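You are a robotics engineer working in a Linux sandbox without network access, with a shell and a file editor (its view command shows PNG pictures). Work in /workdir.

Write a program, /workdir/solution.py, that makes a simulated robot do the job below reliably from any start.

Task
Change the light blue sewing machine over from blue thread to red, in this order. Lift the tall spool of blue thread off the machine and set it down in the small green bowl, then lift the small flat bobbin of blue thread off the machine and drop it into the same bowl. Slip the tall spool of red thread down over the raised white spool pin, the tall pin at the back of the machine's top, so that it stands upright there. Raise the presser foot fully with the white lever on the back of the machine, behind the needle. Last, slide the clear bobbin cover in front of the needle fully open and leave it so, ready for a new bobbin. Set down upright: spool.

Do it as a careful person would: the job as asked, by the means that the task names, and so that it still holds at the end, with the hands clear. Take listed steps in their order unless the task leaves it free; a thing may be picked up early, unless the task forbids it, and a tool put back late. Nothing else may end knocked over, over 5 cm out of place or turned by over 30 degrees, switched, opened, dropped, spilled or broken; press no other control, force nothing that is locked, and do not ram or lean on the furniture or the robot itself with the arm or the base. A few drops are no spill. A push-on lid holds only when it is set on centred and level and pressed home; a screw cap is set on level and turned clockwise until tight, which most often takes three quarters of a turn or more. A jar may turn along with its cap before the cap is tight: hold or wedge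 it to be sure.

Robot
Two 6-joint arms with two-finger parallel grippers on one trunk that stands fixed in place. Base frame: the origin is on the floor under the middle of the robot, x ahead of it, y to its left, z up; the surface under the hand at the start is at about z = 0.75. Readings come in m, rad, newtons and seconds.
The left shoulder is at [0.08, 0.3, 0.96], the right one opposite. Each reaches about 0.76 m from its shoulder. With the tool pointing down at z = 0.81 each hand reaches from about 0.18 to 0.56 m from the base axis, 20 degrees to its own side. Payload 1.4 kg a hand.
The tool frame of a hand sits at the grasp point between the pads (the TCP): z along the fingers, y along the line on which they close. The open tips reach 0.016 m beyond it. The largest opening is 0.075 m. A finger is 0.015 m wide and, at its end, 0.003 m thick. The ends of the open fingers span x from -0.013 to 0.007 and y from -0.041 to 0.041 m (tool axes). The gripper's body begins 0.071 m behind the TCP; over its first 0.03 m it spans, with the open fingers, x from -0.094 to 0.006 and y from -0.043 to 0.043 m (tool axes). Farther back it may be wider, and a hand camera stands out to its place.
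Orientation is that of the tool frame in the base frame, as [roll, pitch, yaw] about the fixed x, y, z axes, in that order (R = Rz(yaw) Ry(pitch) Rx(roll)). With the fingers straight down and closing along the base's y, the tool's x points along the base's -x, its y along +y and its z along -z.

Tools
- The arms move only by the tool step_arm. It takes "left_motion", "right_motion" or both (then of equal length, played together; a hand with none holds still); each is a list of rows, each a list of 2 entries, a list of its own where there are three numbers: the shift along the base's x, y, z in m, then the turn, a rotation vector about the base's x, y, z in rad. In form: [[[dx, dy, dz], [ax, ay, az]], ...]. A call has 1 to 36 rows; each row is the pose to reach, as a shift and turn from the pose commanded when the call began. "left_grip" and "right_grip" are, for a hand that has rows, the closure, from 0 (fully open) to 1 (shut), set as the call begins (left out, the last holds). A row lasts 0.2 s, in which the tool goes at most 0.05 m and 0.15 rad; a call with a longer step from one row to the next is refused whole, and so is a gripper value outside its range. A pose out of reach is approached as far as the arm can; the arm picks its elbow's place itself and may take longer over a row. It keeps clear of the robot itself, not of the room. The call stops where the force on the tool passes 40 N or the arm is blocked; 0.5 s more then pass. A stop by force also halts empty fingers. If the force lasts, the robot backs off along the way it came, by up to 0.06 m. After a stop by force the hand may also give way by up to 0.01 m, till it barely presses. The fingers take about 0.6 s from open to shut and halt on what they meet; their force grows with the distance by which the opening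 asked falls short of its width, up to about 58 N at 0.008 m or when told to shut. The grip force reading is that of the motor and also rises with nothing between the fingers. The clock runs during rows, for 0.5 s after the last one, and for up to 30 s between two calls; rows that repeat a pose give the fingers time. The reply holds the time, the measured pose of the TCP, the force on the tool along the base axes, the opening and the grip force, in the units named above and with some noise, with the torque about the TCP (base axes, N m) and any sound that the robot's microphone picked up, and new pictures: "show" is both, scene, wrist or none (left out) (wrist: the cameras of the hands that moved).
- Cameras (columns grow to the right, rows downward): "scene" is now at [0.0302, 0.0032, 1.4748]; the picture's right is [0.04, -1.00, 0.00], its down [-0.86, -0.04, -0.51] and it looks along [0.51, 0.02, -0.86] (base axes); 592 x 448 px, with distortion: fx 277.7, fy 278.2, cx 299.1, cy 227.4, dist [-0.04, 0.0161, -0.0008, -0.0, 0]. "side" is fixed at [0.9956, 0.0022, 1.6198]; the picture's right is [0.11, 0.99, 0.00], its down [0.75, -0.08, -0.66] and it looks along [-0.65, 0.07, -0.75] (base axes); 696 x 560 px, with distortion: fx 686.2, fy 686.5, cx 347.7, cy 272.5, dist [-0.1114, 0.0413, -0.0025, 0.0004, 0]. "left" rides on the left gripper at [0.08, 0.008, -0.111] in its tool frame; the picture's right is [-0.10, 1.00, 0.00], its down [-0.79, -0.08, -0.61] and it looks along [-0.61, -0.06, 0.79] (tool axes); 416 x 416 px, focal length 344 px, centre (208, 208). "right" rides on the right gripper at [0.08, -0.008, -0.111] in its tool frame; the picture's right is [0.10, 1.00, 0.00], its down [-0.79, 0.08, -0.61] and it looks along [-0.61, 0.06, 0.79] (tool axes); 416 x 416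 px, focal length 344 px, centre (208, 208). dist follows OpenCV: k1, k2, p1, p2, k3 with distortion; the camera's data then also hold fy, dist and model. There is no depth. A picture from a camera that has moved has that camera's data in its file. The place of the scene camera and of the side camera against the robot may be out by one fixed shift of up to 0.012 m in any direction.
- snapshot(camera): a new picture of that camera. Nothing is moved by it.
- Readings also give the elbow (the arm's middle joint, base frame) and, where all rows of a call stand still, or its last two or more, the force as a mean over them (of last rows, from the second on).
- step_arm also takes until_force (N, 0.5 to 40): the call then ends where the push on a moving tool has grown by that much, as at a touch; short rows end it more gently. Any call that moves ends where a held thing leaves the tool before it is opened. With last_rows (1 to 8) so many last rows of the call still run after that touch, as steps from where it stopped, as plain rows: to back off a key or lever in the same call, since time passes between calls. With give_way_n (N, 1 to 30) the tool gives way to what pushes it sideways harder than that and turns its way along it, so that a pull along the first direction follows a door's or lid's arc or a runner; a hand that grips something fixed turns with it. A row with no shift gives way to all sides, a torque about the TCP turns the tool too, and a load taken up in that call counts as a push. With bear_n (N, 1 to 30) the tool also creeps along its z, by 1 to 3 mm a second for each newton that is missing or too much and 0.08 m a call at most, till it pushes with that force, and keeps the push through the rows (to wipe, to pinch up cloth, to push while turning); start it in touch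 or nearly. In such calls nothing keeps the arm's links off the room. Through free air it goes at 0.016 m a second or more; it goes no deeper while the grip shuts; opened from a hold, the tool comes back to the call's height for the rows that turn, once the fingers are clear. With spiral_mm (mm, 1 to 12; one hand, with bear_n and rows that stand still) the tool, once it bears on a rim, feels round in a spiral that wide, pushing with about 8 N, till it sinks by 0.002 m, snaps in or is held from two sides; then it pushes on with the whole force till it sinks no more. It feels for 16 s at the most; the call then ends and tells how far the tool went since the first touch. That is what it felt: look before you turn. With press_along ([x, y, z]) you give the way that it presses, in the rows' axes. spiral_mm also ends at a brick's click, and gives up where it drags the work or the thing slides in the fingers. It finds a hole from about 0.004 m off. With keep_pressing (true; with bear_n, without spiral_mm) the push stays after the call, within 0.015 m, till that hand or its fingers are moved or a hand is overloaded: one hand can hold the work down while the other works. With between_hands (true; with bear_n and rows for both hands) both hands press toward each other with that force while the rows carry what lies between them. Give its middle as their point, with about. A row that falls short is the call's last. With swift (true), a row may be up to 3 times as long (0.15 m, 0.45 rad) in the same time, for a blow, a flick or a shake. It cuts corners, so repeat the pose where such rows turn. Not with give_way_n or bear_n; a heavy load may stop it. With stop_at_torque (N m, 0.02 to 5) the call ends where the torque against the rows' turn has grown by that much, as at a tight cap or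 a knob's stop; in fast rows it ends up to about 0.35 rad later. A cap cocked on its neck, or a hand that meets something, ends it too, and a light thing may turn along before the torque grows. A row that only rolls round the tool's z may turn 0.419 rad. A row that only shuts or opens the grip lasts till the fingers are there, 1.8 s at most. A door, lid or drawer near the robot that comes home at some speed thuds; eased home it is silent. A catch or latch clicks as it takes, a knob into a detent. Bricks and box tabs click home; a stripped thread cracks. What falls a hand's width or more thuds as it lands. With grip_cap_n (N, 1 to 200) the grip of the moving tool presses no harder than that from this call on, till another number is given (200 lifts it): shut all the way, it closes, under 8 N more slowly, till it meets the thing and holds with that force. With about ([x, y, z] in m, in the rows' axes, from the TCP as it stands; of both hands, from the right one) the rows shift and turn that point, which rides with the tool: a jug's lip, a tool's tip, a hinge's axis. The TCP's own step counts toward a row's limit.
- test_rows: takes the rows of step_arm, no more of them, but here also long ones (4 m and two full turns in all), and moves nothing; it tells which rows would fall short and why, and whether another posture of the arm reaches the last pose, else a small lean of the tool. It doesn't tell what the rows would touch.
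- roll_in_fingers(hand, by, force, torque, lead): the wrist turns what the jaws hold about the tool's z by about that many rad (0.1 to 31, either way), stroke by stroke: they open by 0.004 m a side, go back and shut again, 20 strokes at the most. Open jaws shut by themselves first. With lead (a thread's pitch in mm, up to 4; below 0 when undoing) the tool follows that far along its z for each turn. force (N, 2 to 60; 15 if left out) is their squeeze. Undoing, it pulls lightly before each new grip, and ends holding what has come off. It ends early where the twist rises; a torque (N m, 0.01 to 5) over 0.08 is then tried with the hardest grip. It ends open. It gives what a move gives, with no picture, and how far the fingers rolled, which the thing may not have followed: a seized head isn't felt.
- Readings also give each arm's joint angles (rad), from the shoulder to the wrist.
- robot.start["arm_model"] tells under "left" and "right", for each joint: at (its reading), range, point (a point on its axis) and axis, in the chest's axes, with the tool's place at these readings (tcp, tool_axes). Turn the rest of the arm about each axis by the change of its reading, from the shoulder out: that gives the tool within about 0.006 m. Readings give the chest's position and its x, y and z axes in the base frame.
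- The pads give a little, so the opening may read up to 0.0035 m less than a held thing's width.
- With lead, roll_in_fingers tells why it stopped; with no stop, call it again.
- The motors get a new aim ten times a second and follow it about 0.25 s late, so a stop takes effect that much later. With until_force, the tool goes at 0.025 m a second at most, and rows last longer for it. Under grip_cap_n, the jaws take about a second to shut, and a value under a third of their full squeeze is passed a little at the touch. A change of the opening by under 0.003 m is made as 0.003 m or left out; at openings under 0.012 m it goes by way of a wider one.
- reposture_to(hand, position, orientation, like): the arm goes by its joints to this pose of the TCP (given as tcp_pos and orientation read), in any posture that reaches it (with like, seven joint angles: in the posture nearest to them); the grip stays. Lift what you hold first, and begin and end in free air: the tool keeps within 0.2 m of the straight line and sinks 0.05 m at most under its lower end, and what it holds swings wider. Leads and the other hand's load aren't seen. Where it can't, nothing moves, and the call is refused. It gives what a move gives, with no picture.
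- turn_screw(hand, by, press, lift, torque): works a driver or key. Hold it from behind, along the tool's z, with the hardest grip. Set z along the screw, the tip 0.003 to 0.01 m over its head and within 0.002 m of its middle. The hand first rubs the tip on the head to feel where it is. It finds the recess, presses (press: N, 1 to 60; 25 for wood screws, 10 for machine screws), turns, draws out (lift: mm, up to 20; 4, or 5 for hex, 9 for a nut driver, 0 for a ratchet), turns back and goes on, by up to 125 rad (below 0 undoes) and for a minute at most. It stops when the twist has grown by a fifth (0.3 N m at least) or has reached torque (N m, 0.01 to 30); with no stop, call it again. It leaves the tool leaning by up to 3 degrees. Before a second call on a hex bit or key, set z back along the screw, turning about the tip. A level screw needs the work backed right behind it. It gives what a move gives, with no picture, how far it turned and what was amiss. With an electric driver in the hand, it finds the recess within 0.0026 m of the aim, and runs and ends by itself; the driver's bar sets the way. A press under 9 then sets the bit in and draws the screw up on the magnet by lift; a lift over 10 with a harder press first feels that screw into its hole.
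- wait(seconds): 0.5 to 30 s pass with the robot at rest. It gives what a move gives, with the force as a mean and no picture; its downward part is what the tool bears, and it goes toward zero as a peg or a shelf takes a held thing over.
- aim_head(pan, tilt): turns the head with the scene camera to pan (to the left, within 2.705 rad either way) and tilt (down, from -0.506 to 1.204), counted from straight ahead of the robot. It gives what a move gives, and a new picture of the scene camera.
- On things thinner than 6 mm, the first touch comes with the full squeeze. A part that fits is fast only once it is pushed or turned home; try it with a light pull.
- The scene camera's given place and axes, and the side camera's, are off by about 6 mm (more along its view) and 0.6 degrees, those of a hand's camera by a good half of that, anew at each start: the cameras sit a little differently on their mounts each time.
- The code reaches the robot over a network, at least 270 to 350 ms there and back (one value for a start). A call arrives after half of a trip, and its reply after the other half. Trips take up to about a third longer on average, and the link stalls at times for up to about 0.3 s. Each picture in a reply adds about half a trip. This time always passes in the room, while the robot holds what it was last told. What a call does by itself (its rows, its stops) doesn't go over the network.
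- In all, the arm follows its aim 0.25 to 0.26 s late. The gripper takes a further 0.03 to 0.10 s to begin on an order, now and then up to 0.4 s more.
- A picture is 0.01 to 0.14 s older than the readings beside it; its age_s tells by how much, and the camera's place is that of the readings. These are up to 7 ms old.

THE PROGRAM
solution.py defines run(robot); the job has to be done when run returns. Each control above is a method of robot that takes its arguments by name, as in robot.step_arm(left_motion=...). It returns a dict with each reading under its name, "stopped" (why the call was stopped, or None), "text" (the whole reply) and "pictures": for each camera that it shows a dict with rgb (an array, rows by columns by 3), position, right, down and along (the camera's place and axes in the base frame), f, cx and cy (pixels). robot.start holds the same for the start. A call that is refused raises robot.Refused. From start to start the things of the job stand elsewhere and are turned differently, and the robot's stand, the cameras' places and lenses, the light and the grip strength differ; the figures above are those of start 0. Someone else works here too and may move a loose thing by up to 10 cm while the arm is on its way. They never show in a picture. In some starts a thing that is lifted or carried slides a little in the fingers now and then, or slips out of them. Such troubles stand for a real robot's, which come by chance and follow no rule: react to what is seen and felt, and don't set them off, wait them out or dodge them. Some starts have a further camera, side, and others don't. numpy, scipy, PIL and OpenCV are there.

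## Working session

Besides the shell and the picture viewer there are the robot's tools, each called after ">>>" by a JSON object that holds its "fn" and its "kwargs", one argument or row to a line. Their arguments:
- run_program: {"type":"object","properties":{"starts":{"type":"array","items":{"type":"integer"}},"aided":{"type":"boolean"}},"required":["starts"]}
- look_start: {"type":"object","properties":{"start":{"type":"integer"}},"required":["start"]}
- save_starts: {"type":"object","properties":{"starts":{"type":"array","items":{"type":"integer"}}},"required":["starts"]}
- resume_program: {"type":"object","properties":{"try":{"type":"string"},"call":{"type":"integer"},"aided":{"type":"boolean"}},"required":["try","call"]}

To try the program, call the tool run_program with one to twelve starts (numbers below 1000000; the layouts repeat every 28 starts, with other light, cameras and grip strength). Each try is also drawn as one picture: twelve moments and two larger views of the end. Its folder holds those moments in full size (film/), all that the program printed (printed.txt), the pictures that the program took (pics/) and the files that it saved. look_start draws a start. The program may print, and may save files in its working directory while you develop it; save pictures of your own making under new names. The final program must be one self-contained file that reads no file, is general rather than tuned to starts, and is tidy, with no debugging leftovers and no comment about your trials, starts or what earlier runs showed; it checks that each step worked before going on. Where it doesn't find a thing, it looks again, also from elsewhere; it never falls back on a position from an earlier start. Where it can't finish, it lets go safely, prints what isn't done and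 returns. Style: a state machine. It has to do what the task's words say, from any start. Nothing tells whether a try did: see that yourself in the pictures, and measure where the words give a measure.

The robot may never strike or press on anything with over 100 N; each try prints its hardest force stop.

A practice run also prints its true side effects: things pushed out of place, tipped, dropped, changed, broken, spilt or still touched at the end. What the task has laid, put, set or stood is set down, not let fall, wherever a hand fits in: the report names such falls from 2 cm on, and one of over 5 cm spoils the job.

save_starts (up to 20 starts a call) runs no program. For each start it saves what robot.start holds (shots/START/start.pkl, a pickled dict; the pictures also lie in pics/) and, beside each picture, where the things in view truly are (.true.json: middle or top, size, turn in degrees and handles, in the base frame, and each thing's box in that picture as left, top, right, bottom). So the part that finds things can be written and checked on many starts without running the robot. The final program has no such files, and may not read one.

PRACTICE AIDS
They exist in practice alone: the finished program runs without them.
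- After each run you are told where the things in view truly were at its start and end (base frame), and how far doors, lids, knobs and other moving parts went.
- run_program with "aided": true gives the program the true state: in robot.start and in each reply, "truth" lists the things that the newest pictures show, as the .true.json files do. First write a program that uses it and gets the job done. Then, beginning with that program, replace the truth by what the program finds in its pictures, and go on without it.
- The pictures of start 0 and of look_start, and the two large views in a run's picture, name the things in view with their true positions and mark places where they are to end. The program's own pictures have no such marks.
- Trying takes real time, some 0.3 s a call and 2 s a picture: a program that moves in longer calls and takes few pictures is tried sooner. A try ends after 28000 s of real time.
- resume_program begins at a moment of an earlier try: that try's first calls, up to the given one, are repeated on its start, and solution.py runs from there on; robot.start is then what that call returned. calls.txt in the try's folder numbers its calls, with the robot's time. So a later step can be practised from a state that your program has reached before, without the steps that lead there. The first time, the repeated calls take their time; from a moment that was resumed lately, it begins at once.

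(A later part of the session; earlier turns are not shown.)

>>> {"fn": "run_program", "kwargs": {
  "starts": [1020,1021,1022,1023,1024,1025,1026,1027,1028,1029,1030,1031]
}}

```text
start 1020: the program ran to its end; ended at 508 s after 196 calls; force stops 0; side effects: none; picture: runs/042_start1020/film.png
truly, at the start (base frame, m): thread spool middle [0.65, 0.017, 1.008], turned 0.0 degrees; small bowl middle [0.34, -0.201, 0.773], turned -130.0 degrees; wound bobbin middle [0.67, -0.006, 0.996], turned 0.0 degrees; thread spool middle [0.695, 0.133, 0.772], turned 41.0 degrees; spool pin seat top [0.65, 0.017, 0.986], turned 0.0 degrees; presser foot lever middle [0.501, 0.059, 0.885], turned to -0.0 degrees (shut 0.0, open 55.0); bobbin cover middle [0.503, -0.041, 0.816], slid to 0.0 (shut 0.0, open 0.034); empty bobbin middle [0.545, -0.3, 0.756], turned 0.0 degrees; wound bobbin middle [0.535, -0.18, 0.756], turned 0.0 degrees; dotted cotton patch middle [0.602, -0.436, 0.751], its own corners [[0.539, -0.524, 0.751], [0.667, -0.518, 0.751], [0.662, -0.351, 0.751], [0.535, -0.358, 0.752]], 100% lying open; stitch dial middle [0.574, -0.07, 0.947], turned to 40.0 degrees (shut 0.0, open 280.0); presser foot middle [0.5, 0.012, 0.843], slid to -0.0 (shut 0.0, open 0.008); sewing machine middle [0.573, -0.013, 0.875], turned 0.0 degrees; thread spool middle [0.725, -0.29, 0.772], turned 0.0 degrees; button middle [0.6, -0.61, 0.752], turned 160.0 degrees; winder spindle middle [0.67, -0.006, 0.995], turned to -0.0 degrees (shut 0.0, open 360.0)
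truly, at the end (base frame, m): thread spool middle [0.342, -0.203, 0.779], turned -62.0 degrees; small bowl middle [0.34, -0.201, 0.773], turned -129.0 degrees; wound bobbin middle [0.34, -0.228, 0.766], turned 45.0 degrees; thread spool middle [0.65, 0.017, 1.008], turned 47.0 degrees; spool pin seat top [0.65, 0.017, 0.986], turned 0.0 degrees; presser foot lever middle [0.501, 0.06, 0.913], turned to 54.9 degrees (shut 0.0, open 55.0); bobbin cover middle [0.503, -0.075, 0.816], slid to 0.0335 (shut 0.0, open 0.034); tension dial middle [0.517, -0.055, 0.954], turned to 80.0 degrees (shut 0.0, open 160.0); stitch dial middle [0.574, -0.07, 0.947], turned to 40.0 degrees (shut 0.0, open 280.0); empty bobbin middle [0.545, -0.3, 0.756], turned 0.0 degrees; wound bobbin middle [0.535, -0.18, 0.756], turned 0.0 degrees; needle bar middle [0.502, -0.001, 0.873], slid to 0.0002 (shut 0.0, open 0.022); presser foot middle [0.5, 0.012, 0.851], slid to 0.0078 (shut 0.0, open 0.008)
truly, parts that move: presser foot lever turns from 0 (shut) to 55 (open) degrees: -0 at the start, -0 to 55 on the way, 54.9 at the end; bobbin cover slides from 0 (shut) to 34 (open) mm: 0 at the start, 0 to 34 on the way, 33.5 at the end; stitch dial turns from 0 (shut) to 280 (open) degrees: 40 at the start, 40 to 40 on the way, 40 at the end; presser foot slides from 0 (shut) to 8 (open) mm: -0 at the start, -0 to 7.8 on the way, 7.8 at the end; winder spindle turns from 0 (shut) to 360 (open) degrees: -0 at the start, -0.4 to -0 on the way, -0.2 at the end; handwheel turns from 0 (shut) to 360 (open) degrees: -0 at the start, -0 to -0 on the way, -0 at the end; tension dial turns from 0 (shut) to 160 (open) degrees: 80 at the start, 80 to 80 on the way, 80 at the end; reverse lever slides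 from 0 (shut) to 12 (open) mm: -0 at the start, -0 to -0 on the way, -0 at the end
Done: find the sewing machine.
Done: stand the blue spool in the bowl.
Done: drop the blue bobbin into the bowl.
Done: slip the red spool over the spool pin.
Done: raise the presser foot.
Done: slide the bobbin cover open.

start 1021: the program ran to its end; ended at 563 s after 222 calls; force stops 0; side effects: none; picture: runs/042_start1021/film.png
truly, at the start (base frame, m): thread spool middle [0.65, 0.017, 1.008], turned 0.0 degrees; small bowl middle [0.388, -0.155, 0.773], turned 13.0 degrees; wound bobbin middle [0.67, -0.006, 0.996], turned 0.0 degrees; thread spool middle [0.67, 0.152, 0.772], turned -98.0 degrees; spool pin seat top [0.65, 0.017, 0.986], turned 0.0 degrees; presser foot lever middle [0.501, 0.059, 0.885], turned to -0.0 degrees (shut 0.0, open 55.0); empty bobbin middle [0.545, -0.3, 0.756], turned 0.0 degrees; wound bobbin middle [0.535, -0.18, 0.756], turned 0.0 degrees; dotted cotton patch middle [0.602, -0.436, 0.751], its own corners [[0.539, -0.524, 0.751], [0.667, -0.518, 0.751], [0.662, -0.351, 0.751], [0.535, -0.358, 0.752]], 100% lying open; tension dial middle [0.517, -0.054, 0.954], turned to 80.0 degrees (shut 0.0, open 160.0); stitch dial middle [0.574, -0.07, 0.947], turned to 40.0 degrees (shut 0.0, open 280.0); presser foot middle [0.5, 0.012, 0.843], slid to -0.0 (shut 0.0, open 0.008); thread spool middle [0.725, -0.29, 0.772], turned 0.0 degrees; sewing machine middle [0.573, -0.013, 0.875], turned 0.0 degrees; reverse lever middle [0.655, -0.063, 0.851], slid to -0.0 (shut 0.0, open 0.012); accessory drawer middle [0.615, -0.035, 0.767], slid to 0.0 (shut 0.0, open 0.06)
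truly, at the end (base frame, m): thread spool middle [0.39, -0.157, 0.779], turned -5.0 degrees; small bowl middle [0.388, -0.155, 0.773], turned 14.0 degrees; wound bobbin middle [0.371, -0.144, 0.763], turned -69.0 degrees; thread spool middle [0.649, 0.016, 1.008], turned -72.0 degrees; spool pin seat top [0.65, 0.017, 0.986], turned 0.0 degrees; presser foot lever middle [0.501, 0.06, 0.913], turned to 54.9 degrees (shut 0.0, open 55.0); bobbin cover middle [0.503, -0.074, 0.816], slid to 0.0328 (shut 0.0, open 0.034); tension dial middle [0.517, -0.055, 0.954], turned to 80.0 degrees (shut 0.0, open 160.0); stitch dial middle [0.574, -0.07, 0.947], turned to 40.0 degrees (shut 0.0, open 280.0); empty bobbin middle [0.545, -0.3, 0.756], turned 0.0 degrees; presser foot middle [0.5, 0.012, 0.851], slid to 0.0078 (shut 0.0, open 0.008); wound bobbin middle [0.535, -0.18, 0.756], turned 0.0 degrees; needle bar middle [0.502, -0.001, 0.873], slid to 0.0003 (shut 0.0, open 0.022)
truly, parts that move: presser foot lever turns from 0 (shut) to 55 (open) degrees: -0 at the start, -0 to 55 on the way, 54.9 at the end; tension dial turns from 0 (shut) to 160 (open) degrees: 80 at the start, 80 to 80 on the way, 80 at the end; stitch dial turns from 0 (shut) to 280 (open) degrees: 40 at the start, 40 to 40 on the way, 40 at the end; presser foot slides from 0 (shut) to 8 (open) mm: -0 at the start, -0 to 7.8 on the way, 7.8 at the end; reverse lever slides from 0 (shut) to 12 (open) mm: -0 at the start, -0 to -0 on the way, -0 at the end; accessory drawer slides from 0 (shut) to 60 (open) mm: 0 at the start, 0 to 0 on the way, 0 at the end; spool pin slides from 0 (shut) to 32 (open) mm: 32 at the start, 32 to 32 on the way, 32 at the end; winder spindle turns from 0 (shut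) to 360 (open) degrees: -0 at the start, -0.4 to -0 on the way, -0.4 at the end
Done: find the sewing machine.
Done: stand the blue spool in the bowl.
Done: drop the blue bobbin into the bowl.
GRASP: the red spool is not where it was
Done: slip the red spool over the spool pin.
Done: raise the presser foot.
Done: slide the bobbin cover open.

start 1022: the program ran to its end; ended at 589 s after 227 calls; force stops 0; side effects: none; picture: runs/042_start1022/film.png
truly, at the start (base frame, m): thread spool middle [0.7, 0.017, 1.008], turned 0.0 degrees; small bowl middle [0.383, -0.085, 0.773], turned 98.0 degrees; wound bobbin middle [0.72, -0.006, 0.996], turned 0.0 degrees; thread spool middle [0.739, 0.143, 0.772], turned 23.0 degrees; spool pin seat top [0.7, 0.017, 0.986], turned 0.0 degrees; presser foot lever middle [0.551, 0.059, 0.885], turned to -0.0 degrees (shut 0.0, open 55.0); bobbin cover middle [0.553, -0.041, 0.816], slid to 0.0 (shut 0.0, open 0.034); empty bobbin middle [0.595, -0.3, 0.756], turned 0.0 degrees; wound bobbin middle [0.585, -0.18, 0.756], turned 0.0 degrees; tension dial middle [0.567, -0.054, 0.954], turned to 80.0 degrees (shut 0.0, open 160.0); dotted cotton patch middle [0.652, -0.436, 0.751], its own corners [[0.589, -0.524, 0.751], [0.717, -0.518, 0.751], [0.712, -0.351, 0.751], [0.585, -0.358, 0.752]], 100% lying open; presser foot middle [0.55, 0.012, 0.843], slid to -0.0 (shut 0.0, open 0.008); stitch dial middle [0.624, -0.07, 0.947], turned to 40.0 degrees (shut 0.0, open 280.0); sewing machine middle [0.623, -0.013, 0.875], turned 0.0 degrees; reverse lever middle [0.705, -0.063, 0.851], slid to -0.0 (shut 0.0, open 0.012); thread spool middle [0.775, -0.29, 0.772], turned 0.0 degrees
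truly, at the end (base frame, m): thread spool middle [0.386, -0.085, 0.779], turned -91.0 degrees; small bowl middle [0.383, -0.085, 0.773], turned 98.0 degrees; wound bobbin middle [0.384, -0.11, 0.766], turned 49.0 degrees; thread spool middle [0.699, 0.017, 1.008], turned 3.0 degrees; spool pin seat top [0.7, 0.017, 0.986], turned 0.0 degrees; presser foot lever middle [0.551, 0.06, 0.913], turned to 54.9 degrees (shut 0.0, open 55.0); bobbin cover middle [0.553, -0.074, 0.816], slid to 0.0334 (shut 0.0, open 0.034); tension dial middle [0.567, -0.055, 0.954], turned to 80.0 degrees (shut 0.0, open 160.0); stitch dial middle [0.624, -0.07, 0.947], turned to 40.0 degrees (shut 0.0, open 280.0); empty bobbin middle [0.595, -0.3, 0.756], turned 0.0 degrees; wound bobbin middle [0.585, -0.18, 0.756], turned 0.0 degrees; needle bar middle [0.552, -0.001, 0.873], slid to 0.0002 (shut 0.0, open 0.022); presser foot middle [0.55, 0.012, 0.851], slid to 0.0078 (shut 0.0, open 0.008)
truly, parts that move: presser foot lever turns from 0 (shut) to 55 (open) degrees: -0 at the start, -0 to 55 on the way, 54.9 at the end; bobbin cover slides from 0 (shut) to 34 (open) mm: 0 at the start, 0 to 34 on the way, 33.4 at the end; tension dial turns from 0 (shut) to 160 (open) degrees: 80 at the start, 80 to 80 on the way, 80 at the end; presser foot slides from 0 (shut) to 8 (open) mm: -0 at the start, -0 to 7.8 on the way, 7.8 at the end; stitch dial turns from 0 (shut) to 280 (open) degrees: 40 at the start, 40 to 40 on the way, 40 at the end; reverse lever slides from 0 (shut) to 12 (open) mm: -0 at the start, -0 to -0 on the way, -0 at the end; handwheel turns from 0 (shut) to 360 (open) degrees: -0 at the start, -0 to -0 on the way, -0 at the end; accessory drawer slides from 0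 (shut) to 60 (open) mm: 0 at the start, 0 to 0 on the way, 0 at the end
Done: find the sewing machine.
Done: stand the blue spool in the bowl.
Done: drop the blue bobbin into the bowl.
Done: slip the red spool over the spool pin.
Done: raise the presser foot.
Done: slide the bobbin cover open.

start 1023: the program ran to its end; ended at 513 s after 193 calls; force stops 0; side effects: none; picture: runs/042_start1023/film.png
truly, at the start (base frame, m): thread spool middle [0.65, -0.033, 1.008], turned 0.0 degrees; small bowl middle [0.29, -0.074, 0.773], turned 137.0 degrees; wound bobbin middle [0.67, -0.056, 0.996], turned 0.0 degrees; thread spool middle [0.674, 0.1, 0.772], turned -102.0 degrees; spool pin seat top [0.65, -0.033, 0.986], turned 0.0 degrees; presser foot lever middle [0.501, 0.009, 0.885], turned to -0.0 degrees (shut 0.0, open 55.0); bobbin cover middle [0.503, -0.091, 0.816], slid to 0.0 (shut 0.0, open 0.034); wound bobbin middle [0.535, -0.23, 0.756], turned 0.0 degrees; empty bobbin middle [0.545, -0.35, 0.756], turned 0.0 degrees; tension dial middle [0.517, -0.104, 0.954], turned to 80.0 degrees (shut 0.0, open 160.0); stitch dial middle [0.574, -0.12, 0.947], turned to 40.0 degrees (shut 0.0, open 280.0); presser foot middle [0.5, -0.038, 0.843], slid to -0.0 (shut 0.0, open 0.008); dotted cotton patch middle [0.602, -0.486, 0.751], its own corners [[0.539, -0.574, 0.751], [0.667, -0.568, 0.751], [0.662, -0.401, 0.751], [0.535, -0.408, 0.752]], 100% lying open; sewing machine middle [0.573, -0.063, 0.875], turned 0.0 degrees; reverse lever middle [0.655, -0.113, 0.851], slid to -0.0 (shut 0.0, open 0.012); accessory drawer middle [0.615, -0.085, 0.767], slid to 0.0 (shut 0.0, open 0.06)
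truly, at the end (base frame, m): thread spool middle [0.29, -0.072, 0.779], turned 60.0 degrees; small bowl middle [0.29, -0.074, 0.773], turned 137.0 degrees; wound bobbin middle [0.29, -0.095, 0.765], turned 43.0 degrees; thread spool middle [0.649, -0.033, 1.008], turned -133.0 degrees; spool pin seat top [0.65, -0.033, 0.986], turned 0.0 degrees; presser foot lever middle [0.501, 0.01, 0.913], turned to 54.9 degrees (shut 0.0, open 55.0); bobbin cover middle [0.503, -0.124, 0.816], slid to 0.0332 (shut 0.0, open 0.034); tension dial middle [0.517, -0.105, 0.954], turned to 80.0 degrees (shut 0.0, open 160.0); stitch dial middle [0.574, -0.12, 0.947], turned to 40.0 degrees (shut 0.0, open 280.0); needle bar middle [0.502, -0.051, 0.873], slid to 0.0002 (shut 0.0, open 0.022); wound bobbin middle [0.535, -0.23, 0.756], turned 0.0 degrees; presser foot middle [0.5, -0.038, 0.851], slid to 0.0078 (shut 0.0, open 0.008); empty bobbin middle [0.545, -0.35, 0.756], turned 0.0 degrees; sewing machine middle [0.573, -0.064, 0.875], turned 0.0 degrees
truly, parts that move: presser foot lever turns from 0 (shut) to 55 (open) degrees: -0 at the start, -0 to 55 on the way, 54.9 at the end; bobbin cover slides from 0 (shut) to 34 (open) mm: 0 at the start, 0 to 34 on the way, 33.2 at the end; tension dial turns from 0 (shut) to 160 (open) degrees: 80 at the start, 80 to 80 on the way, 80 at the end; stitch dial turns from 0 (shut) to 280 (open) degrees: 40 at the start, 40 to 40 on the way, 40 at the end; presser foot slides from 0 (shut) to 8 (open) mm: -0 at the start, -0 to 7.8 on the way, 7.8 at the end; reverse lever slides from 0 (shut) to 12 (open) mm: -0 at the start, -0 to -0 on the way, -0 at the end; accessory drawer slides from 0 (shut) to 60 (open) mm: 0 at the start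, 0 to 0 on the way, 0 at the end; handwheel turns from 0 (shut) to 360 (open) degrees: -0 at the start, -0 to -0 on the way, -0 at the end
Done: find the sewing machine.
Done: stand the blue spool in the bowl.
Done: drop the blue bobbin into the bowl.
Done: slip the red spool over the spool pin.
Done: raise the presser foot.
Done: slide the bobbin cover open.

start 1024: the program ran to its end; ended at 496 s after 195 calls; force stops 0; side effects: none; picture: runs/042_start1024/film.png
truly, at the start (base frame, m): thread spool middle [0.65, -0.083, 1.008], turned 0.0 degrees; small bowl middle [0.337, -0.112, 0.773], turned -92.0 degrees; wound bobbin middle [0.67, -0.106, 0.996], turned 0.0 degrees; thread spool middle [0.71, 0.055, 0.772], turned -80.0 degrees; spool pin seat top [0.65, -0.083, 0.986], turned 0.0 degrees; presser foot lever middle [0.501, -0.041, 0.885], turned to -0.0 degrees (shut 0.0, open 55.0); bobbin cover middle [0.503, -0.141, 0.816], slid to 0.0 (shut 0.0, open 0.034); wound bobbin middle [0.535, -0.28, 0.756], turned 0.0 degrees; empty bobbin middle [0.545, -0.4, 0.756], turned 0.0 degrees; stitch dial middle [0.574, -0.17, 0.947], turned to 40.0 degrees (shut 0.0, open 280.0); presser foot middle [0.5, -0.088, 0.843], slid to -0.0 (shut 0.0, open 0.008); sewing machine middle [0.573, -0.113, 0.875], turned 0.0 degrees; dotted cotton patch middle [0.602, -0.536, 0.751], its own corners [[0.539, -0.624, 0.751], [0.667, -0.618, 0.751], [0.662, -0.451, 0.751], [0.535, -0.458, 0.752]], 100% lying open; power switch middle [0.713, -0.141, 0.853], slid to -0.0 (shut 0.0, open 0.01); thread spool middle [0.725, -0.39, 0.772], turned 0.0 degrees; pedal plug middle [0.718, -0.135, 0.809], turned 90.0 degrees
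truly, at the end (base frame, m): thread spool middle [0.336, -0.11, 0.779], turned 58.0 degrees; small bowl middle [0.337, -0.112, 0.773], turned -92.0 degrees; wound bobbin middle [0.337, -0.134, 0.765], turned 48.0 degrees; thread spool middle [0.649, -0.083, 1.008], turned -109.0 degrees; spool pin seat top [0.65, -0.083, 0.986], turned 0.0 degrees; presser foot lever middle [0.501, -0.04, 0.913], turned to 54.9 degrees (shut 0.0, open 55.0); bobbin cover middle [0.503, -0.174, 0.816], slid to 0.0332 (shut 0.0, open 0.034); tension dial middle [0.517, -0.155, 0.954], turned to 80.0 degrees (shut 0.0, open 160.0); stitch dial middle [0.574, -0.17, 0.947], turned to 40.0 degrees (shut 0.0, open 280.0); needle bar middle [0.502, -0.101, 0.873], slid to 0.0003 (shut 0.0, open 0.022); presser foot middle [0.5, -0.088, 0.851], slid to 0.0078 (shut 0.0, open 0.008); wound bobbin middle [0.535, -0.28, 0.756], turned 0.0 degrees; sewing machine middle [0.573, -0.114, 0.875], turned 0.0 degrees; empty bobbin middle [0.545, -0.4, 0.756], turned 0.0 degrees; spool pin middle [0.65, -0.083, 1.01], slid to 0.032 (shut 0.0, open 0.032); winder spindle middle [0.67, -0.106, 0.995], turned to -3.5 degrees (shut 0.0, open 360.0)
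truly, parts that move: presser foot lever turns from 0 (shut) to 55 (open) degrees: -0 at the start, -0 to 55 on the way, 54.9 at the end; bobbin cover slides from 0 (shut) to 34 (open) mm: 0 at the start, 0 to 34 on the way, 33.2 at the end; stitch dial turns from 0 (shut) to 280 (open) degrees: 40 at the start, 40 to 40 on the way, 40 at the end; presser foot slides from 0 (shut) to 8 (open) mm: -0 at the start, -0 to 7.8 on the way, 7.8 at the end; power switch slides from 0 (shut) to 10 (open) mm: -0 at the start, -0 to -0 on the way, -0 at the end; handwheel turns from 0 (shut) to 360 (open) degrees: -0 at the start, -0 to -0 on the way, -0 at the end; tension dial turns from 0 (shut) to 160 (open) degrees: 80 at the start, 80 to 80 on the way, 80 at the end; reverse lever slides from 0 (shut) to 12 (open) mm: -0 at the start, -0 to -0 on the way, -0 at the end
Done: find the sewing machine.
Done: stand the blue spool in the bowl.
Done: drop the blue bobbin into the bowl.
Done: slip the red spool over the spool pin.
Done: raise the presser foot.
Done: slide the bobbin cover open.

start 1025: the program ran to its end; ended at 589 s after 217 calls; force stops 0; side effects: none; picture: runs/042_start1025/film.png
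truly, at the start (base frame, m): thread spool middle [0.65, 0.017, 1.008], turned 0.0 degrees; small bowl middle [0.337, 0.009, 0.773], turned -10.0 degrees; wound bobbin middle [0.67, -0.006, 0.996], turned 0.0 degrees; thread spool middle [0.693, 0.082, 0.772], turned 153.0 degrees; spool pin seat top [0.65, 0.017, 0.986], turned 0.0 degrees; presser foot lever middle [0.501, 0.059, 0.885], turned to -0.0 degrees (shut 0.0, open 55.0); bobbin cover middle [0.503, -0.041, 0.816], slid to 0.0 (shut 0.0, open 0.034); empty bobbin middle [0.545, -0.3, 0.756], turned 0.0 degrees; wound bobbin middle [0.535, -0.18, 0.756], turned 0.0 degrees; dotted cotton patch middle [0.602, -0.436, 0.751], its own corners [[0.539, -0.524, 0.751], [0.667, -0.518, 0.751], [0.662, -0.351, 0.751], [0.535, -0.358, 0.752]], 100% lying open; stitch dial middle [0.574, -0.07, 0.947], turned to 40.0 degrees (shut 0.0, open 280.0); presser foot middle [0.5, 0.012, 0.843], slid to -0.0 (shut 0.0, open 0.008); sewing machine middle [0.573, -0.013, 0.875], turned 0.0 degrees; thread spool middle [0.725, -0.29, 0.772], turned 0.0 degrees; reverse lever middle [0.655, -0.063, 0.851], slid to -0.0 (shut 0.0, open 0.012); accessory drawer middle [0.615, -0.035, 0.767], slid to 0.0 (shut 0.0, open 0.06)
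truly, at the end (base frame, m): thread spool middle [0.335, 0.012, 0.779], turned 122.0 degrees; small bowl middle [0.337, 0.009, 0.773], turned -10.0 degrees; wound bobbin middle [0.338, -0.01, 0.763], turned 49.0 degrees; thread spool middle [0.649, 0.018, 1.008], turned 173.0 degrees; spool pin seat top [0.65, 0.017, 0.986], turned 0.0 degrees; presser foot lever middle [0.501, 0.06, 0.913], turned to 54.9 degrees (shut 0.0, open 55.0); bobbin cover middle [0.503, -0.074, 0.816], slid to 0.0334 (shut 0.0, open 0.034); tension dial middle [0.517, -0.055, 0.954], turned to 80.0 degrees (shut 0.0, open 160.0); stitch dial middle [0.574, -0.07, 0.947], turned to 40.0 degrees (shut 0.0, open 280.0); empty bobbin middle [0.545, -0.3, 0.756], turned 0.0 degrees; wound bobbin middle [0.535, -0.18, 0.756], turned 0.0 degrees; presser foot middle [0.5, 0.012, 0.851], slid to 0.0078 (shut 0.0, open 0.008); needle bar middle [0.502, -0.001, 0.873], slid to 0.0002 (shut 0.0, open 0.022)
truly, parts that move: presser foot lever turns from 0 (shut) to 55 (open) degrees: -0 at the start, -0 to 55 on the way, 54.9 at the end; bobbin cover slides from 0 (shut) to 34 (open) mm: 0 at the start, 0 to 34 on the way, 33.4 at the end; stitch dial turns from 0 (shut) to 280 (open) degrees: 40 at the start, 40 to 40 on the way, 40 at the end; presser foot slides from 0 (shut) to 8 (open) mm: -0 at the start, -0 to 7.8 on the way, 7.8 at the end; reverse lever slides from 0 (shut) to 12 (open) mm: -0 at the start, -0 to -0 on the way, -0 at the end; accessory drawer slides from 0 (shut) to 60 (open) mm: 0 at the start, 0 to 0 on the way, 0 at the end; handwheel turns from 0 (shut) to 360 (open) degrees: -0 at the start, -0 to -0 on the way, 0 at the end; power switch slides from 0 (shut) to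 10 (open) mm: -0 at the start, -0 to -0 on the way, -0 at the end
Done: find the sewing machine.
GRASP: the blue spool is not where it was
Done: stand the blue spool in the bowl.
Done: drop the blue bobbin into the bowl.
Done: slip the red spool over the spool pin.
Done: raise the presser foot.
Done: slide the bobbin cover open.

start 1026: the program ran to its end; ended at 524 s after 208 calls; force stops 0; side effects: none; picture: runs/042_start1026/film.png
truly, at the start (base frame, m): thread spool middle [0.65, -0.033, 1.008], turned 0.0 degrees; small bowl middle [0.312, -0.165, 0.773], turned -45.0 degrees; wound bobbin middle [0.67, -0.056, 0.996], turned 0.0 degrees; thread spool middle [0.668, 0.121, 0.772], turned -82.0 degrees; spool pin seat top [0.65, -0.033, 0.986], turned 0.0 degrees; presser foot lever middle [0.501, 0.009, 0.885], turned to -0.0 degrees (shut 0.0, open 55.0); bobbin cover middle [0.503, -0.091, 0.816], slid to 0.0 (shut 0.0, open 0.034); empty bobbin middle [0.545, -0.35, 0.756], turned 0.0 degrees; wound bobbin middle [0.535, -0.23, 0.756], turned 0.0 degrees; tension dial middle [0.517, -0.104, 0.954], turned to 80.0 degrees (shut 0.0, open 160.0); stitch dial middle [0.574, -0.12, 0.947], turned to 40.0 degrees (shut 0.0, open 280.0); presser foot middle [0.5, -0.038, 0.843], slid to -0.0 (shut 0.0, open 0.008); dotted cotton patch middle [0.602, -0.486, 0.751], its own corners [[0.539, -0.574, 0.751], [0.667, -0.568, 0.751], [0.662, -0.401, 0.751], [0.535, -0.408, 0.752]], 100% lying open; sewing machine middle [0.573, -0.063, 0.875], turned 0.0 degrees; reverse lever middle [0.655, -0.113, 0.851], slid to -0.0 (shut 0.0, open 0.012); accessory drawer middle [0.615, -0.085, 0.767], slid to 0.0 (shut 0.0, open 0.06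)
truly, at the end (base frame, m): thread spool middle [0.312, -0.163, 0.779], turned 56.0 degrees; small bowl middle [0.312, -0.165, 0.773], turned -45.0 degrees; wound bobbin middle [0.311, -0.186, 0.765], turned 55.0 degrees; thread spool middle [0.649, -0.034, 1.008], turned -120.0 degrees; spool pin seat top [0.65, -0.033, 0.986], turned 0.0 degrees; presser foot lever middle [0.501, 0.01, 0.913], turned to 54.9 degrees (shut 0.0, open 55.0); bobbin cover middle [0.503, -0.124, 0.816], slid to 0.0333 (shut 0.0, open 0.034); tension dial middle [0.517, -0.105, 0.954], turned to 80.0 degrees (shut 0.0, open 160.0); stitch dial middle [0.574, -0.12, 0.947], turned to 40.0 degrees (shut 0.0, open 280.0); needle bar middle [0.502, -0.051, 0.873], slid to 0.0003 (shut 0.0, open 0.022); presser foot middle [0.5, -0.038, 0.851], slid to 0.0078 (shut 0.0, open 0.008); wound bobbin middle [0.535, -0.23, 0.756], turned 0.0 degrees; empty bobbin middle [0.545, -0.35, 0.756], turned 0.0 degrees; sewing machine middle [0.573, -0.064, 0.875], turned 0.0 degrees
truly, parts that move: presser foot lever turns from 0 (shut) to 55 (open) degrees: -0 at the start, -0 to 55 on the way, 54.9 at the end; bobbin cover slides from 0 (shut) to 34 (open) mm: 0 at the start, 0 to 34 on the way, 33.3 at the end; tension dial turns from 0 (shut) to 160 (open) degrees: 80 at the start, 80 to 80 on the way, 80 at the end; stitch dial turns from 0 (shut) to 280 (open) degrees: 40 at the start, 40 to 40 on the way, 40 at the end; presser foot slides from 0 (shut) to 8 (open) mm: -0 at the start, -0 to 7.8 on the way, 7.8 at the end; reverse lever slides from 0 (shut) to 12 (open) mm: -0 at the start, -0 to -0 on the way, -0 at the end; accessory drawer slides from 0 (shut) to 60 (open) mm: 0 at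 the start, 0 to 0 on the way, 0 at the end; spool pin slides from 0 (shut) to 32 (open) mm: 32 at the start, 32 to 32 on the way, 32 at the end
Done: find the sewing machine.
Done: stand the blue spool in the bowl.
Done: drop the blue bobbin into the bowl.
Done: slip the red spool over the spool pin.
Done: raise the presser foot.
Done: slide the bobbin cover open.

start 1027: the program ran to its end; ended at 566 s after 224 calls; force stops 0; side effects: none; picture: runs/042_start1027/film.png
truly, at the start (base frame, m): thread spool middle [0.7, 0.017, 1.008], turned 0.0 degrees; small bowl middle [0.358, -0.058, 0.773], turned -171.0 degrees; wound bobbin middle [0.72, -0.006, 0.996], turned 0.0 degrees; thread spool middle [0.762, 0.137, 0.772], turned 33.0 degrees; spool pin seat top [0.7, 0.017, 0.986], turned 0.0 degrees; presser foot lever middle [0.551, 0.059, 0.885], turned to -0.0 degrees (shut 0.0, open 55.0); empty bobbin middle [0.595, -0.3, 0.756], turned 0.0 degrees; wound bobbin middle [0.585, -0.18, 0.756], turned 0.0 degrees; tension dial middle [0.567, -0.054, 0.954], turned to 80.0 degrees (shut 0.0, open 160.0); dotted cotton patch middle [0.652, -0.436, 0.751], its own corners [[0.589, -0.524, 0.751], [0.717, -0.518, 0.751], [0.712, -0.351, 0.751], [0.585, -0.358, 0.752]], 100% lying open; presser foot middle [0.55, 0.012, 0.843], slid to -0.0 (shut 0.0, open 0.008); stitch dial middle [0.624, -0.07, 0.947], turned to 40.0 degrees (shut 0.0, open 280.0); sewing machine middle [0.623, -0.013, 0.875], turned 0.0 degrees; reverse lever middle [0.705, -0.063, 0.851], slid to -0.0 (shut 0.0, open 0.012); thread spool middle [0.775, -0.29, 0.772], turned 0.0 degrees; accessory drawer middle [0.665, -0.035, 0.767], slid to 0.0 (shut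 0.0, open 0.06)
truly, at the end (base frame, m): thread spool middle [0.358, -0.059, 0.779], turned 30.0 degrees; small bowl middle [0.358, -0.058, 0.773], turned -171.0 degrees; wound bobbin middle [0.358, -0.085, 0.766], turned 44.0 degrees; thread spool middle [0.701, 0.018, 1.008], turned 33.0 degrees; spool pin seat top [0.7, 0.017, 0.986], turned 0.0 degrees; presser foot lever middle [0.551, 0.06, 0.913], turned to 54.9 degrees (shut 0.0, open 55.0); bobbin cover middle [0.553, -0.075, 0.816], slid to 0.0338 (shut 0.0, open 0.034); tension dial middle [0.567, -0.055, 0.954], turned to 80.0 degrees (shut 0.0, open 160.0); stitch dial middle [0.624, -0.07, 0.947], turned to 40.0 degrees (shut 0.0, open 280.0); empty bobbin middle [0.595, -0.3, 0.756], turned 0.0 degrees; presser foot middle [0.55, 0.012, 0.851], slid to 0.0078 (shut 0.0, open 0.008); needle bar middle [0.552, -0.001, 0.873], slid to 0.0003 (shut 0.0, open 0.022); wound bobbin middle [0.585, -0.18, 0.756], turned 0.0 degrees
truly, parts that move: presser foot lever turns from 0 (shut) to 55 (open) degrees: -0 at the start, -0 to 55 on the way, 54.9 at the end; tension dial turns from 0 (shut) to 160 (open) degrees: 80 at the start, 80 to 80 on the way, 80 at the end; presser foot slides from 0 (shut) to 8 (open) mm: -0 at the start, -0 to 7.8 on the way, 7.8 at the end; stitch dial turns from 0 (shut) to 280 (open) degrees: 40 at the start, 40 to 40 on the way, 40 at the end; reverse lever slides from 0 (shut) to 12 (open) mm: -0 at the start, -0 to -0 on the way, -0 at the end; accessory drawer slides from 0 (shut) to 60 (open) mm: 0 at the start, 0 to 0 on the way, 0 at the end; bobbin cover slides from 0 (shut) to 34 (open) mm: 0 at the start, 0 to 34 on the way, 33.8 at the end; spool pin slides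 from 0 (shut) to 32 (open) mm: 32 at the start, 31.7 to 32 on the way, 31.7 at the end
Done: find the sewing machine.
Done: stand the blue spool in the bowl.
Done: drop the blue bobbin into the bowl.
Done: slip the red spool over the spool pin.
Done: raise the presser foot.
Done: slide the bobbin cover open.

start 1028: the program ran to its end; ended at 576 s after 229 calls; force stops 0; side effects: none; picture: runs/042_start1028/film.png
truly, at the start (base frame, m): thread spool middle [0.7, -0.033, 1.008], turned 0.0 degrees; small bowl middle [0.337, -0.227, 0.773], turned 165.0 degrees; wound bobbin middle [0.72, -0.056, 0.996], turned 0.0 degrees; thread spool middle [0.741, 0.046, 0.772], turned 154.0 degrees; spool pin seat top [0.7, -0.033, 0.986], turned 0.0 degrees; presser foot lever middle [0.551, 0.009, 0.885], turned to -0.0 degrees (shut 0.0, open 55.0); wound bobbin middle [0.585, -0.23, 0.756], turned 0.0 degrees; empty bobbin middle [0.595, -0.35, 0.756], turned 0.0 degrees; tension dial middle [0.567, -0.104, 0.954], turned to 80.0 degrees (shut 0.0, open 160.0); stitch dial middle [0.624, -0.12, 0.947], turned to 40.0 degrees (shut 0.0, open 280.0); presser foot middle [0.55, -0.038, 0.843], slid to -0.0 (shut 0.0, open 0.008); dotted cotton patch middle [0.652, -0.486, 0.751], its own corners [[0.589, -0.574, 0.751], [0.717, -0.568, 0.751], [0.712, -0.401, 0.751], [0.585, -0.408, 0.752]], 100% lying open; sewing machine middle [0.623, -0.063, 0.875], turned 0.0 degrees; reverse lever middle [0.705, -0.113, 0.851], slid to -0.0 (shut 0.0, open 0.012); accessory drawer middle [0.665, -0.085, 0.767], slid to 0.0 (shut 0.0, open 0.06); thread spool middle [0.775, -0.34, 0.772], turned 0.0 degrees
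truly, at the end (base frame, m): thread spool middle [0.34, -0.23, 0.779], turned -91.0 degrees; small bowl middle [0.337, -0.227, 0.773], turned 165.0 degrees; wound bobbin middle [0.323, -0.248, 0.766], turned 0.0 degrees; thread spool middle [0.7, -0.033, 1.008], turned 132.0 degrees; spool pin seat top [0.7, -0.033, 0.986], turned 0.0 degrees; presser foot lever middle [0.551, 0.01, 0.913], turned to 54.9 degrees (shut 0.0, open 55.0); bobbin cover middle [0.553, -0.124, 0.816], slid to 0.0326 (shut 0.0, open 0.034); tension dial middle [0.567, -0.105, 0.954], turned to 80.0 degrees (shut 0.0, open 160.0); stitch dial middle [0.624, -0.12, 0.947], turned to 40.0 degrees (shut 0.0, open 280.0); needle bar middle [0.552, -0.051, 0.873], slid to 0.0003 (shut 0.0, open 0.022); presser foot middle [0.55, -0.038, 0.851], slid to 0.0078 (shut 0.0, open 0.008); wound bobbin middle [0.585, -0.23, 0.756], turned 0.0 degrees; empty bobbin middle [0.595, -0.35, 0.756], turned 0.0 degrees
truly, parts that move: presser foot lever turns from 0 (shut) to 55 (open) degrees: -0 at the start, -0 to 55 on the way, 54.9 at the end; tension dial turns from 0 (shut) to 160 (open) degrees: 80 at the start, 80 to 80 on the way, 80 at the end; stitch dial turns from 0 (shut) to 280 (open) degrees: 40 at the start, 40 to 40 on the way, 40 at the end; presser foot slides from 0 (shut) to 8 (open) mm: -0 at the start, -0 to 7.8 on the way, 7.8 at the end; reverse lever slides from 0 (shut) to 12 (open) mm: -0 at the start, -0 to -0 on the way, -0 at the end; accessory drawer slides from 0 (shut) to 60 (open) mm: 0 at the start, 0 to 0 on the way, 0 at the end; bobbin cover slides from 0 (shut) to 34 (open) mm: 0 at the start, 0 to 34 on the way, 32.6 at the end; winder spindle turns from 0 (shut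) to 360 (open) degrees: -0 at the start, -0.3 to -0 on the way, -0.3 at the end
Done: find the sewing machine.
Done: stand the blue spool in the bowl.
Done: drop the blue bobbin into the bowl.
Done: slip the red spool over the spool pin.
Done: raise the presser foot.
Done: slide the bobbin cover open.

start 1029: the program ran to its end; ended at 543 s after 215 calls; force stops 0; side effects: none; picture: runs/042_start1029/film.png
truly, at the start (base frame, m): thread spool middle [0.65, -0.083, 1.008], turned 0.0 degrees; small bowl middle [0.318, -0.114, 0.773], turned -45.0 degrees; wound bobbin middle [0.67, -0.106, 0.996], turned 0.0 degrees; thread spool middle [0.668, 0.019, 0.772], turned 143.0 degrees; spool pin seat top [0.65, -0.083, 0.986], turned 0.0 degrees; presser foot lever middle [0.501, -0.041, 0.885], turned to -0.0 degrees (shut 0.0, open 55.0); bobbin cover middle [0.503, -0.141, 0.816], slid to 0.0 (shut 0.0, open 0.034); wound bobbin middle [0.535, -0.28, 0.756], turned 0.0 degrees; empty bobbin middle [0.545, -0.4, 0.756], turned 0.0 degrees; stitch dial middle [0.574, -0.17, 0.947], turned to 40.0 degrees (shut 0.0, open 280.0); presser foot middle [0.5, -0.088, 0.843], slid to -0.0 (shut 0.0, open 0.008); sewing machine middle [0.573, -0.113, 0.875], turned 0.0 degrees; dotted cotton patch middle [0.602, -0.536, 0.751], its own corners [[0.539, -0.624, 0.751], [0.667, -0.618, 0.751], [0.662, -0.451, 0.751], [0.535, -0.458, 0.752]], 100% lying open; power switch middle [0.713, -0.141, 0.853], slid to -0.0 (shut 0.0, open 0.01); thread spool middle [0.725, -0.39, 0.772], turned 0.0 degrees; pedal plug middle [0.718, -0.135, 0.809], turned 90.0 degrees
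truly, at the end (base frame, m): thread spool middle [0.318, -0.111, 0.779], turned 67.0 degrees; small bowl middle [0.318, -0.114, 0.773], turned -45.0 degrees; wound bobbin middle [0.316, -0.135, 0.763], turned -41.0 degrees; thread spool middle [0.649, -0.083, 1.008], turned 153.0 degrees; spool pin seat top [0.65, -0.083, 0.986], turned 0.0 degrees; presser foot lever middle [0.501, -0.04, 0.913], turned to 54.9 degrees (shut 0.0, open 55.0); bobbin cover middle [0.503, -0.175, 0.816], slid to 0.0337 (shut 0.0, open 0.034); tension dial middle [0.517, -0.155, 0.954], turned to 80.0 degrees (shut 0.0, open 160.0); stitch dial middle [0.574, -0.17, 0.947], turned to 40.0 degrees (shut 0.0, open 280.0); needle bar middle [0.502, -0.101, 0.873], slid to 0.0002 (shut 0.0, open 0.022); presser foot middle [0.5, -0.088, 0.851], slid to 0.0078 (shut 0.0, open 0.008); wound bobbin middle [0.535, -0.28, 0.756], turned 0.0 degrees; sewing machine middle [0.573, -0.114, 0.875], turned 0.0 degrees; empty bobbin middle [0.545, -0.4, 0.756], turned 0.0 degrees; winder spindle middle [0.67, -0.106, 0.995], turned to -0.9 degrees (shut 0.0, open 360.0); reverse lever middle [0.656, -0.163, 0.851], slid to -0.0 (shut 0.0, open 0.012)
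truly, parts that move: presser foot lever turns from 0 (shut) to 55 (open) degrees: -0 at the start, -0 to 55 on the way, 54.9 at the end; bobbin cover slides from 0 (shut) to 34 (open) mm: 0 at the start, 0 to 34 on the way, 33.7 at the end; stitch dial turns from 0 (shut) to 280 (open) degrees: 40 at the start, 40 to 40 on the way, 40 at the end; presser foot slides from 0 (shut) to 8 (open) mm: -0 at the start, -0 to 7.8 on the way, 7.8 at the end; power switch slides from 0 (shut) to 10 (open) mm: -0 at the start, -0 to -0 on the way, -0 at the end; handwheel turns from 0 (shut) to 360 (open) degrees: -0 at the start, -0 to -0 on the way, -0 at the end; tension dial turns from 0 (shut) to 160 (open) degrees: 80 at the start, 80 to 80 on the way, 80 at the end; reverse lever slides from 0 (shut) to 12 (open) mm: -0 at the start, -0 to -0 on the way, -0 at the end
Done: find the sewing machine.
Done: stand the blue spool in the bowl.
Done: drop the blue bobbin into the bowl.
Done: slip the red spool over the spool pin.
Done: raise the presser foot.
Done: slide the bobbin cover open.

start 1030: the program ran to its end; ended at 572 s after 209 calls; force stops 0; side effects: none; picture: runs/042_start1030/film.png
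truly, at the start (base frame, m): thread spool middle [0.65, -0.033, 1.008], turned 0.0 degrees; small bowl middle [0.313, -0.071, 0.773], turned 179.0 degrees; wound bobbin middle [0.67, -0.056, 0.996], turned 0.0 degrees; thread spool middle [0.679, 0.035, 0.772], turned 163.0 degrees; spool pin seat top [0.65, -0.033, 0.986], turned 0.0 degrees; presser foot lever middle [0.501, 0.009, 0.885], turned to -0.0 degrees (shut 0.0, open 55.0); wound bobbin middle [0.535, -0.23, 0.756], turned 0.0 degrees; empty bobbin middle [0.545, -0.35, 0.756], turned 0.0 degrees; stitch dial middle [0.574, -0.12, 0.947], turned to 40.0 degrees (shut 0.0, open 280.0); presser foot middle [0.5, -0.038, 0.843], slid to -0.0 (shut 0.0, open 0.008); sewing machine middle [0.573, -0.063, 0.875], turned 0.0 degrees; dotted cotton patch middle [0.602, -0.486, 0.751], its own corners [[0.539, -0.574, 0.751], [0.667, -0.568, 0.751], [0.662, -0.401, 0.751], [0.535, -0.408, 0.752]], 100% lying open; thread spool middle [0.725, -0.34, 0.772], turned 0.0 degrees; power switch middle [0.713, -0.091, 0.853], slid to -0.0 (shut 0.0, open 0.01); winder spindle middle [0.67, -0.056, 0.995], turned to -0.0 degrees (shut 0.0, open 360.0); pedal plug middle [0.718, -0.085, 0.809], turned 90.0 degrees
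truly, at the end (base frame, m): thread spool middle [0.311, -0.072, 0.779], turned 33.0 degrees; small bowl middle [0.313, -0.071, 0.773], turned 179.0 degrees; wound bobbin middle [0.314, -0.09, 0.767], turned 7.0 degrees; thread spool middle [0.65, -0.033, 1.008], turned 142.0 degrees; spool pin seat top [0.65, -0.033, 0.986], turned 0.0 degrees; presser foot lever middle [0.501, 0.01, 0.913], turned to 54.9 degrees (shut 0.0, open 55.0); bobbin cover middle [0.503, -0.124, 0.816], slid to 0.0335 (shut 0.0, open 0.034); tension dial middle [0.517, -0.105, 0.954], turned to 80.0 degrees (shut 0.0, open 160.0); stitch dial middle [0.574, -0.12, 0.947], turned to 40.0 degrees (shut 0.0, open 280.0); needle bar middle [0.502, -0.051, 0.873], slid to 0.0002 (shut 0.0, open 0.022); presser foot middle [0.5, -0.038, 0.851], slid to 0.0078 (shut 0.0, open 0.008); wound bobbin middle [0.535, -0.23, 0.756], turned 0.0 degrees; empty bobbin middle [0.545, -0.35, 0.756], turned 0.0 degrees; sewing machine middle [0.573, -0.064, 0.875], turned 0.0 degrees
truly, parts that move: presser foot lever turns from 0 (shut) to 55 (open) degrees: -0 at the start, -0 to 55 on the way, 54.9 at the end; stitch dial turns from 0 (shut) to 280 (open) degrees: 40 at the start, 40 to 40 on the way, 40 at the end; presser foot slides from 0 (shut) to 8 (open) mm: -0 at the start, -0 to 7.8 on the way, 7.8 at the end; power switch slides from 0 (shut) to 10 (open) mm: -0 at the start, -0 to -0 on the way, -0 at the end; winder spindle turns from 0 (shut) to 360 (open) degrees: -0 at the start, -0.3 to 0.1 on the way, 0.1 at the end; handwheel turns from 0 (shut) to 360 (open) degrees: -0 at the start, -0 to -0 on the way, 0 at the end; bobbin cover slides from 0 (shut) to 34 (open) mm: 0 at the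 start, 0 to 34 on the way, 33.5 at the end; tension dial turns from 0 (shut) to 160 (open) degrees: 80 at the start, 80 to 80 on the way, 80 at the end
Done: find the sewing machine.
Done: stand the blue spool in the bowl.
Done: drop the blue bobbin into the bowl.
Done: slip the red spool over the spool pin.
Done: raise the presser foot.
Done: slide the bobbin cover open.

start 1031: the program ran to its end; ended at 587 s after 215 calls; force stops 0; side effects: none; picture: runs/042_start1031/film.png
truly, at the start (base frame, m): thread spool middle [0.7, -0.033, 1.008], turned 0.0 degrees; small bowl middle [0.377, -0.071, 0.773], turned 99.0 degrees; wound bobbin middle [0.72, -0.056, 0.996], turned 0.0 degrees; thread spool middle [0.735, 0.084, 0.772], turned 97.0 degrees; spool pin seat top [0.7, -0.033, 0.986], turned 0.0 degrees; presser foot lever middle [0.551, 0.009, 0.885], turned to -0.0 degrees (shut 0.0, open 55.0); wound bobbin middle [0.585, -0.23, 0.756], turned 0.0 degrees; empty bobbin middle [0.595, -0.35, 0.756], turned 0.0 degrees; tension dial middle [0.567, -0.104, 0.954], turned to 80.0 degrees (shut 0.0, open 160.0); stitch dial middle [0.624, -0.12, 0.947], turned to 40.0 degrees (shut 0.0, open 280.0); presser foot middle [0.55, -0.038, 0.843], slid to -0.0 (shut 0.0, open 0.008); sewing machine middle [0.623, -0.063, 0.875], turned 0.0 degrees; dotted cotton patch middle [0.652, -0.486, 0.751], its own corners [[0.589, -0.574, 0.751], [0.717, -0.568, 0.751], [0.712, -0.401, 0.751], [0.585, -0.408, 0.752]], 100% lying open; reverse lever middle [0.705, -0.113, 0.851], slid to -0.0 (shut 0.0, open 0.012); accessory drawer middle [0.665, -0.085, 0.767], slid to 0.0 (shut 0.0, open 0.06); thread spool middle [0.775, -0.34, 0.772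], turned 0.0 degrees
truly, at the end (base frame, m): thread spool middle [0.381, -0.072, 0.779], turned -54.0 degrees; small bowl middle [0.377, -0.071, 0.773], turned 99.0 degrees; wound bobbin middle [0.376, -0.096, 0.766], turned 45.0 degrees; thread spool middle [0.699, -0.033, 1.008], turned 55.0 degrees; spool pin seat top [0.7, -0.033, 0.986], turned 0.0 degrees; presser foot lever middle [0.551, 0.01, 0.913], turned to 54.9 degrees (shut 0.0, open 55.0); bobbin cover middle [0.553, -0.125, 0.816], slid to 0.0338 (shut 0.0, open 0.034); tension dial middle [0.567, -0.105, 0.954], turned to 80.0 degrees (shut 0.0, open 160.0); stitch dial middle [0.624, -0.12, 0.947], turned to 40.0 degrees (shut 0.0, open 280.0); needle bar middle [0.552, -0.051, 0.873], slid to 0.0002 (shut 0.0, open 0.022); presser foot middle [0.55, -0.038, 0.851], slid to 0.0078 (shut 0.0, open 0.008); wound bobbin middle [0.585, -0.23, 0.756], turned 0.0 degrees; empty bobbin middle [0.595, -0.35, 0.756], turned 0.0 degrees
truly, parts that move: presser foot lever turns from 0 (shut) to 55 (open) degrees: -0 at the start, -0 to 55 on the way, 54.9 at the end; tension dial turns from 0 (shut) to 160 (open) degrees: 80 at the start, 80 to 80 on the way, 80 at the end; stitch dial turns from 0 (shut) to 280 (open) degrees: 40 at the start, 40 to 40 on the way, 40 at the end; presser foot slides from 0 (shut) to 8 (open) mm: -0 at the start, -0 to 7.8 on the way, 7.8 at the end; reverse lever slides from 0 (shut) to 12 (open) mm: -0 at the start, -0 to -0 on the way, -0 at the end; accessory drawer slides from 0 (shut) to 60 (open) mm: 0 at the start, 0 to 0 on the way, 0 at the end; bobbin cover slides from 0 (shut) to 34 (open) mm: 0 at the start, 0 to 34 on the way, 33.8 at the end; spool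 pin slides from 0 (shut) to 32 (open) mm: 32 at the start, 32 to 32 on the way, 32 at the end
Done: find the sewing machine.
Done: stand the blue spool in the bowl.
Done: drop the blue bobbin into the bowl.
Done: slip the red spool over the spool pin.
Done: raise the presser foot.
Done: slide the bobbin cover open.
```

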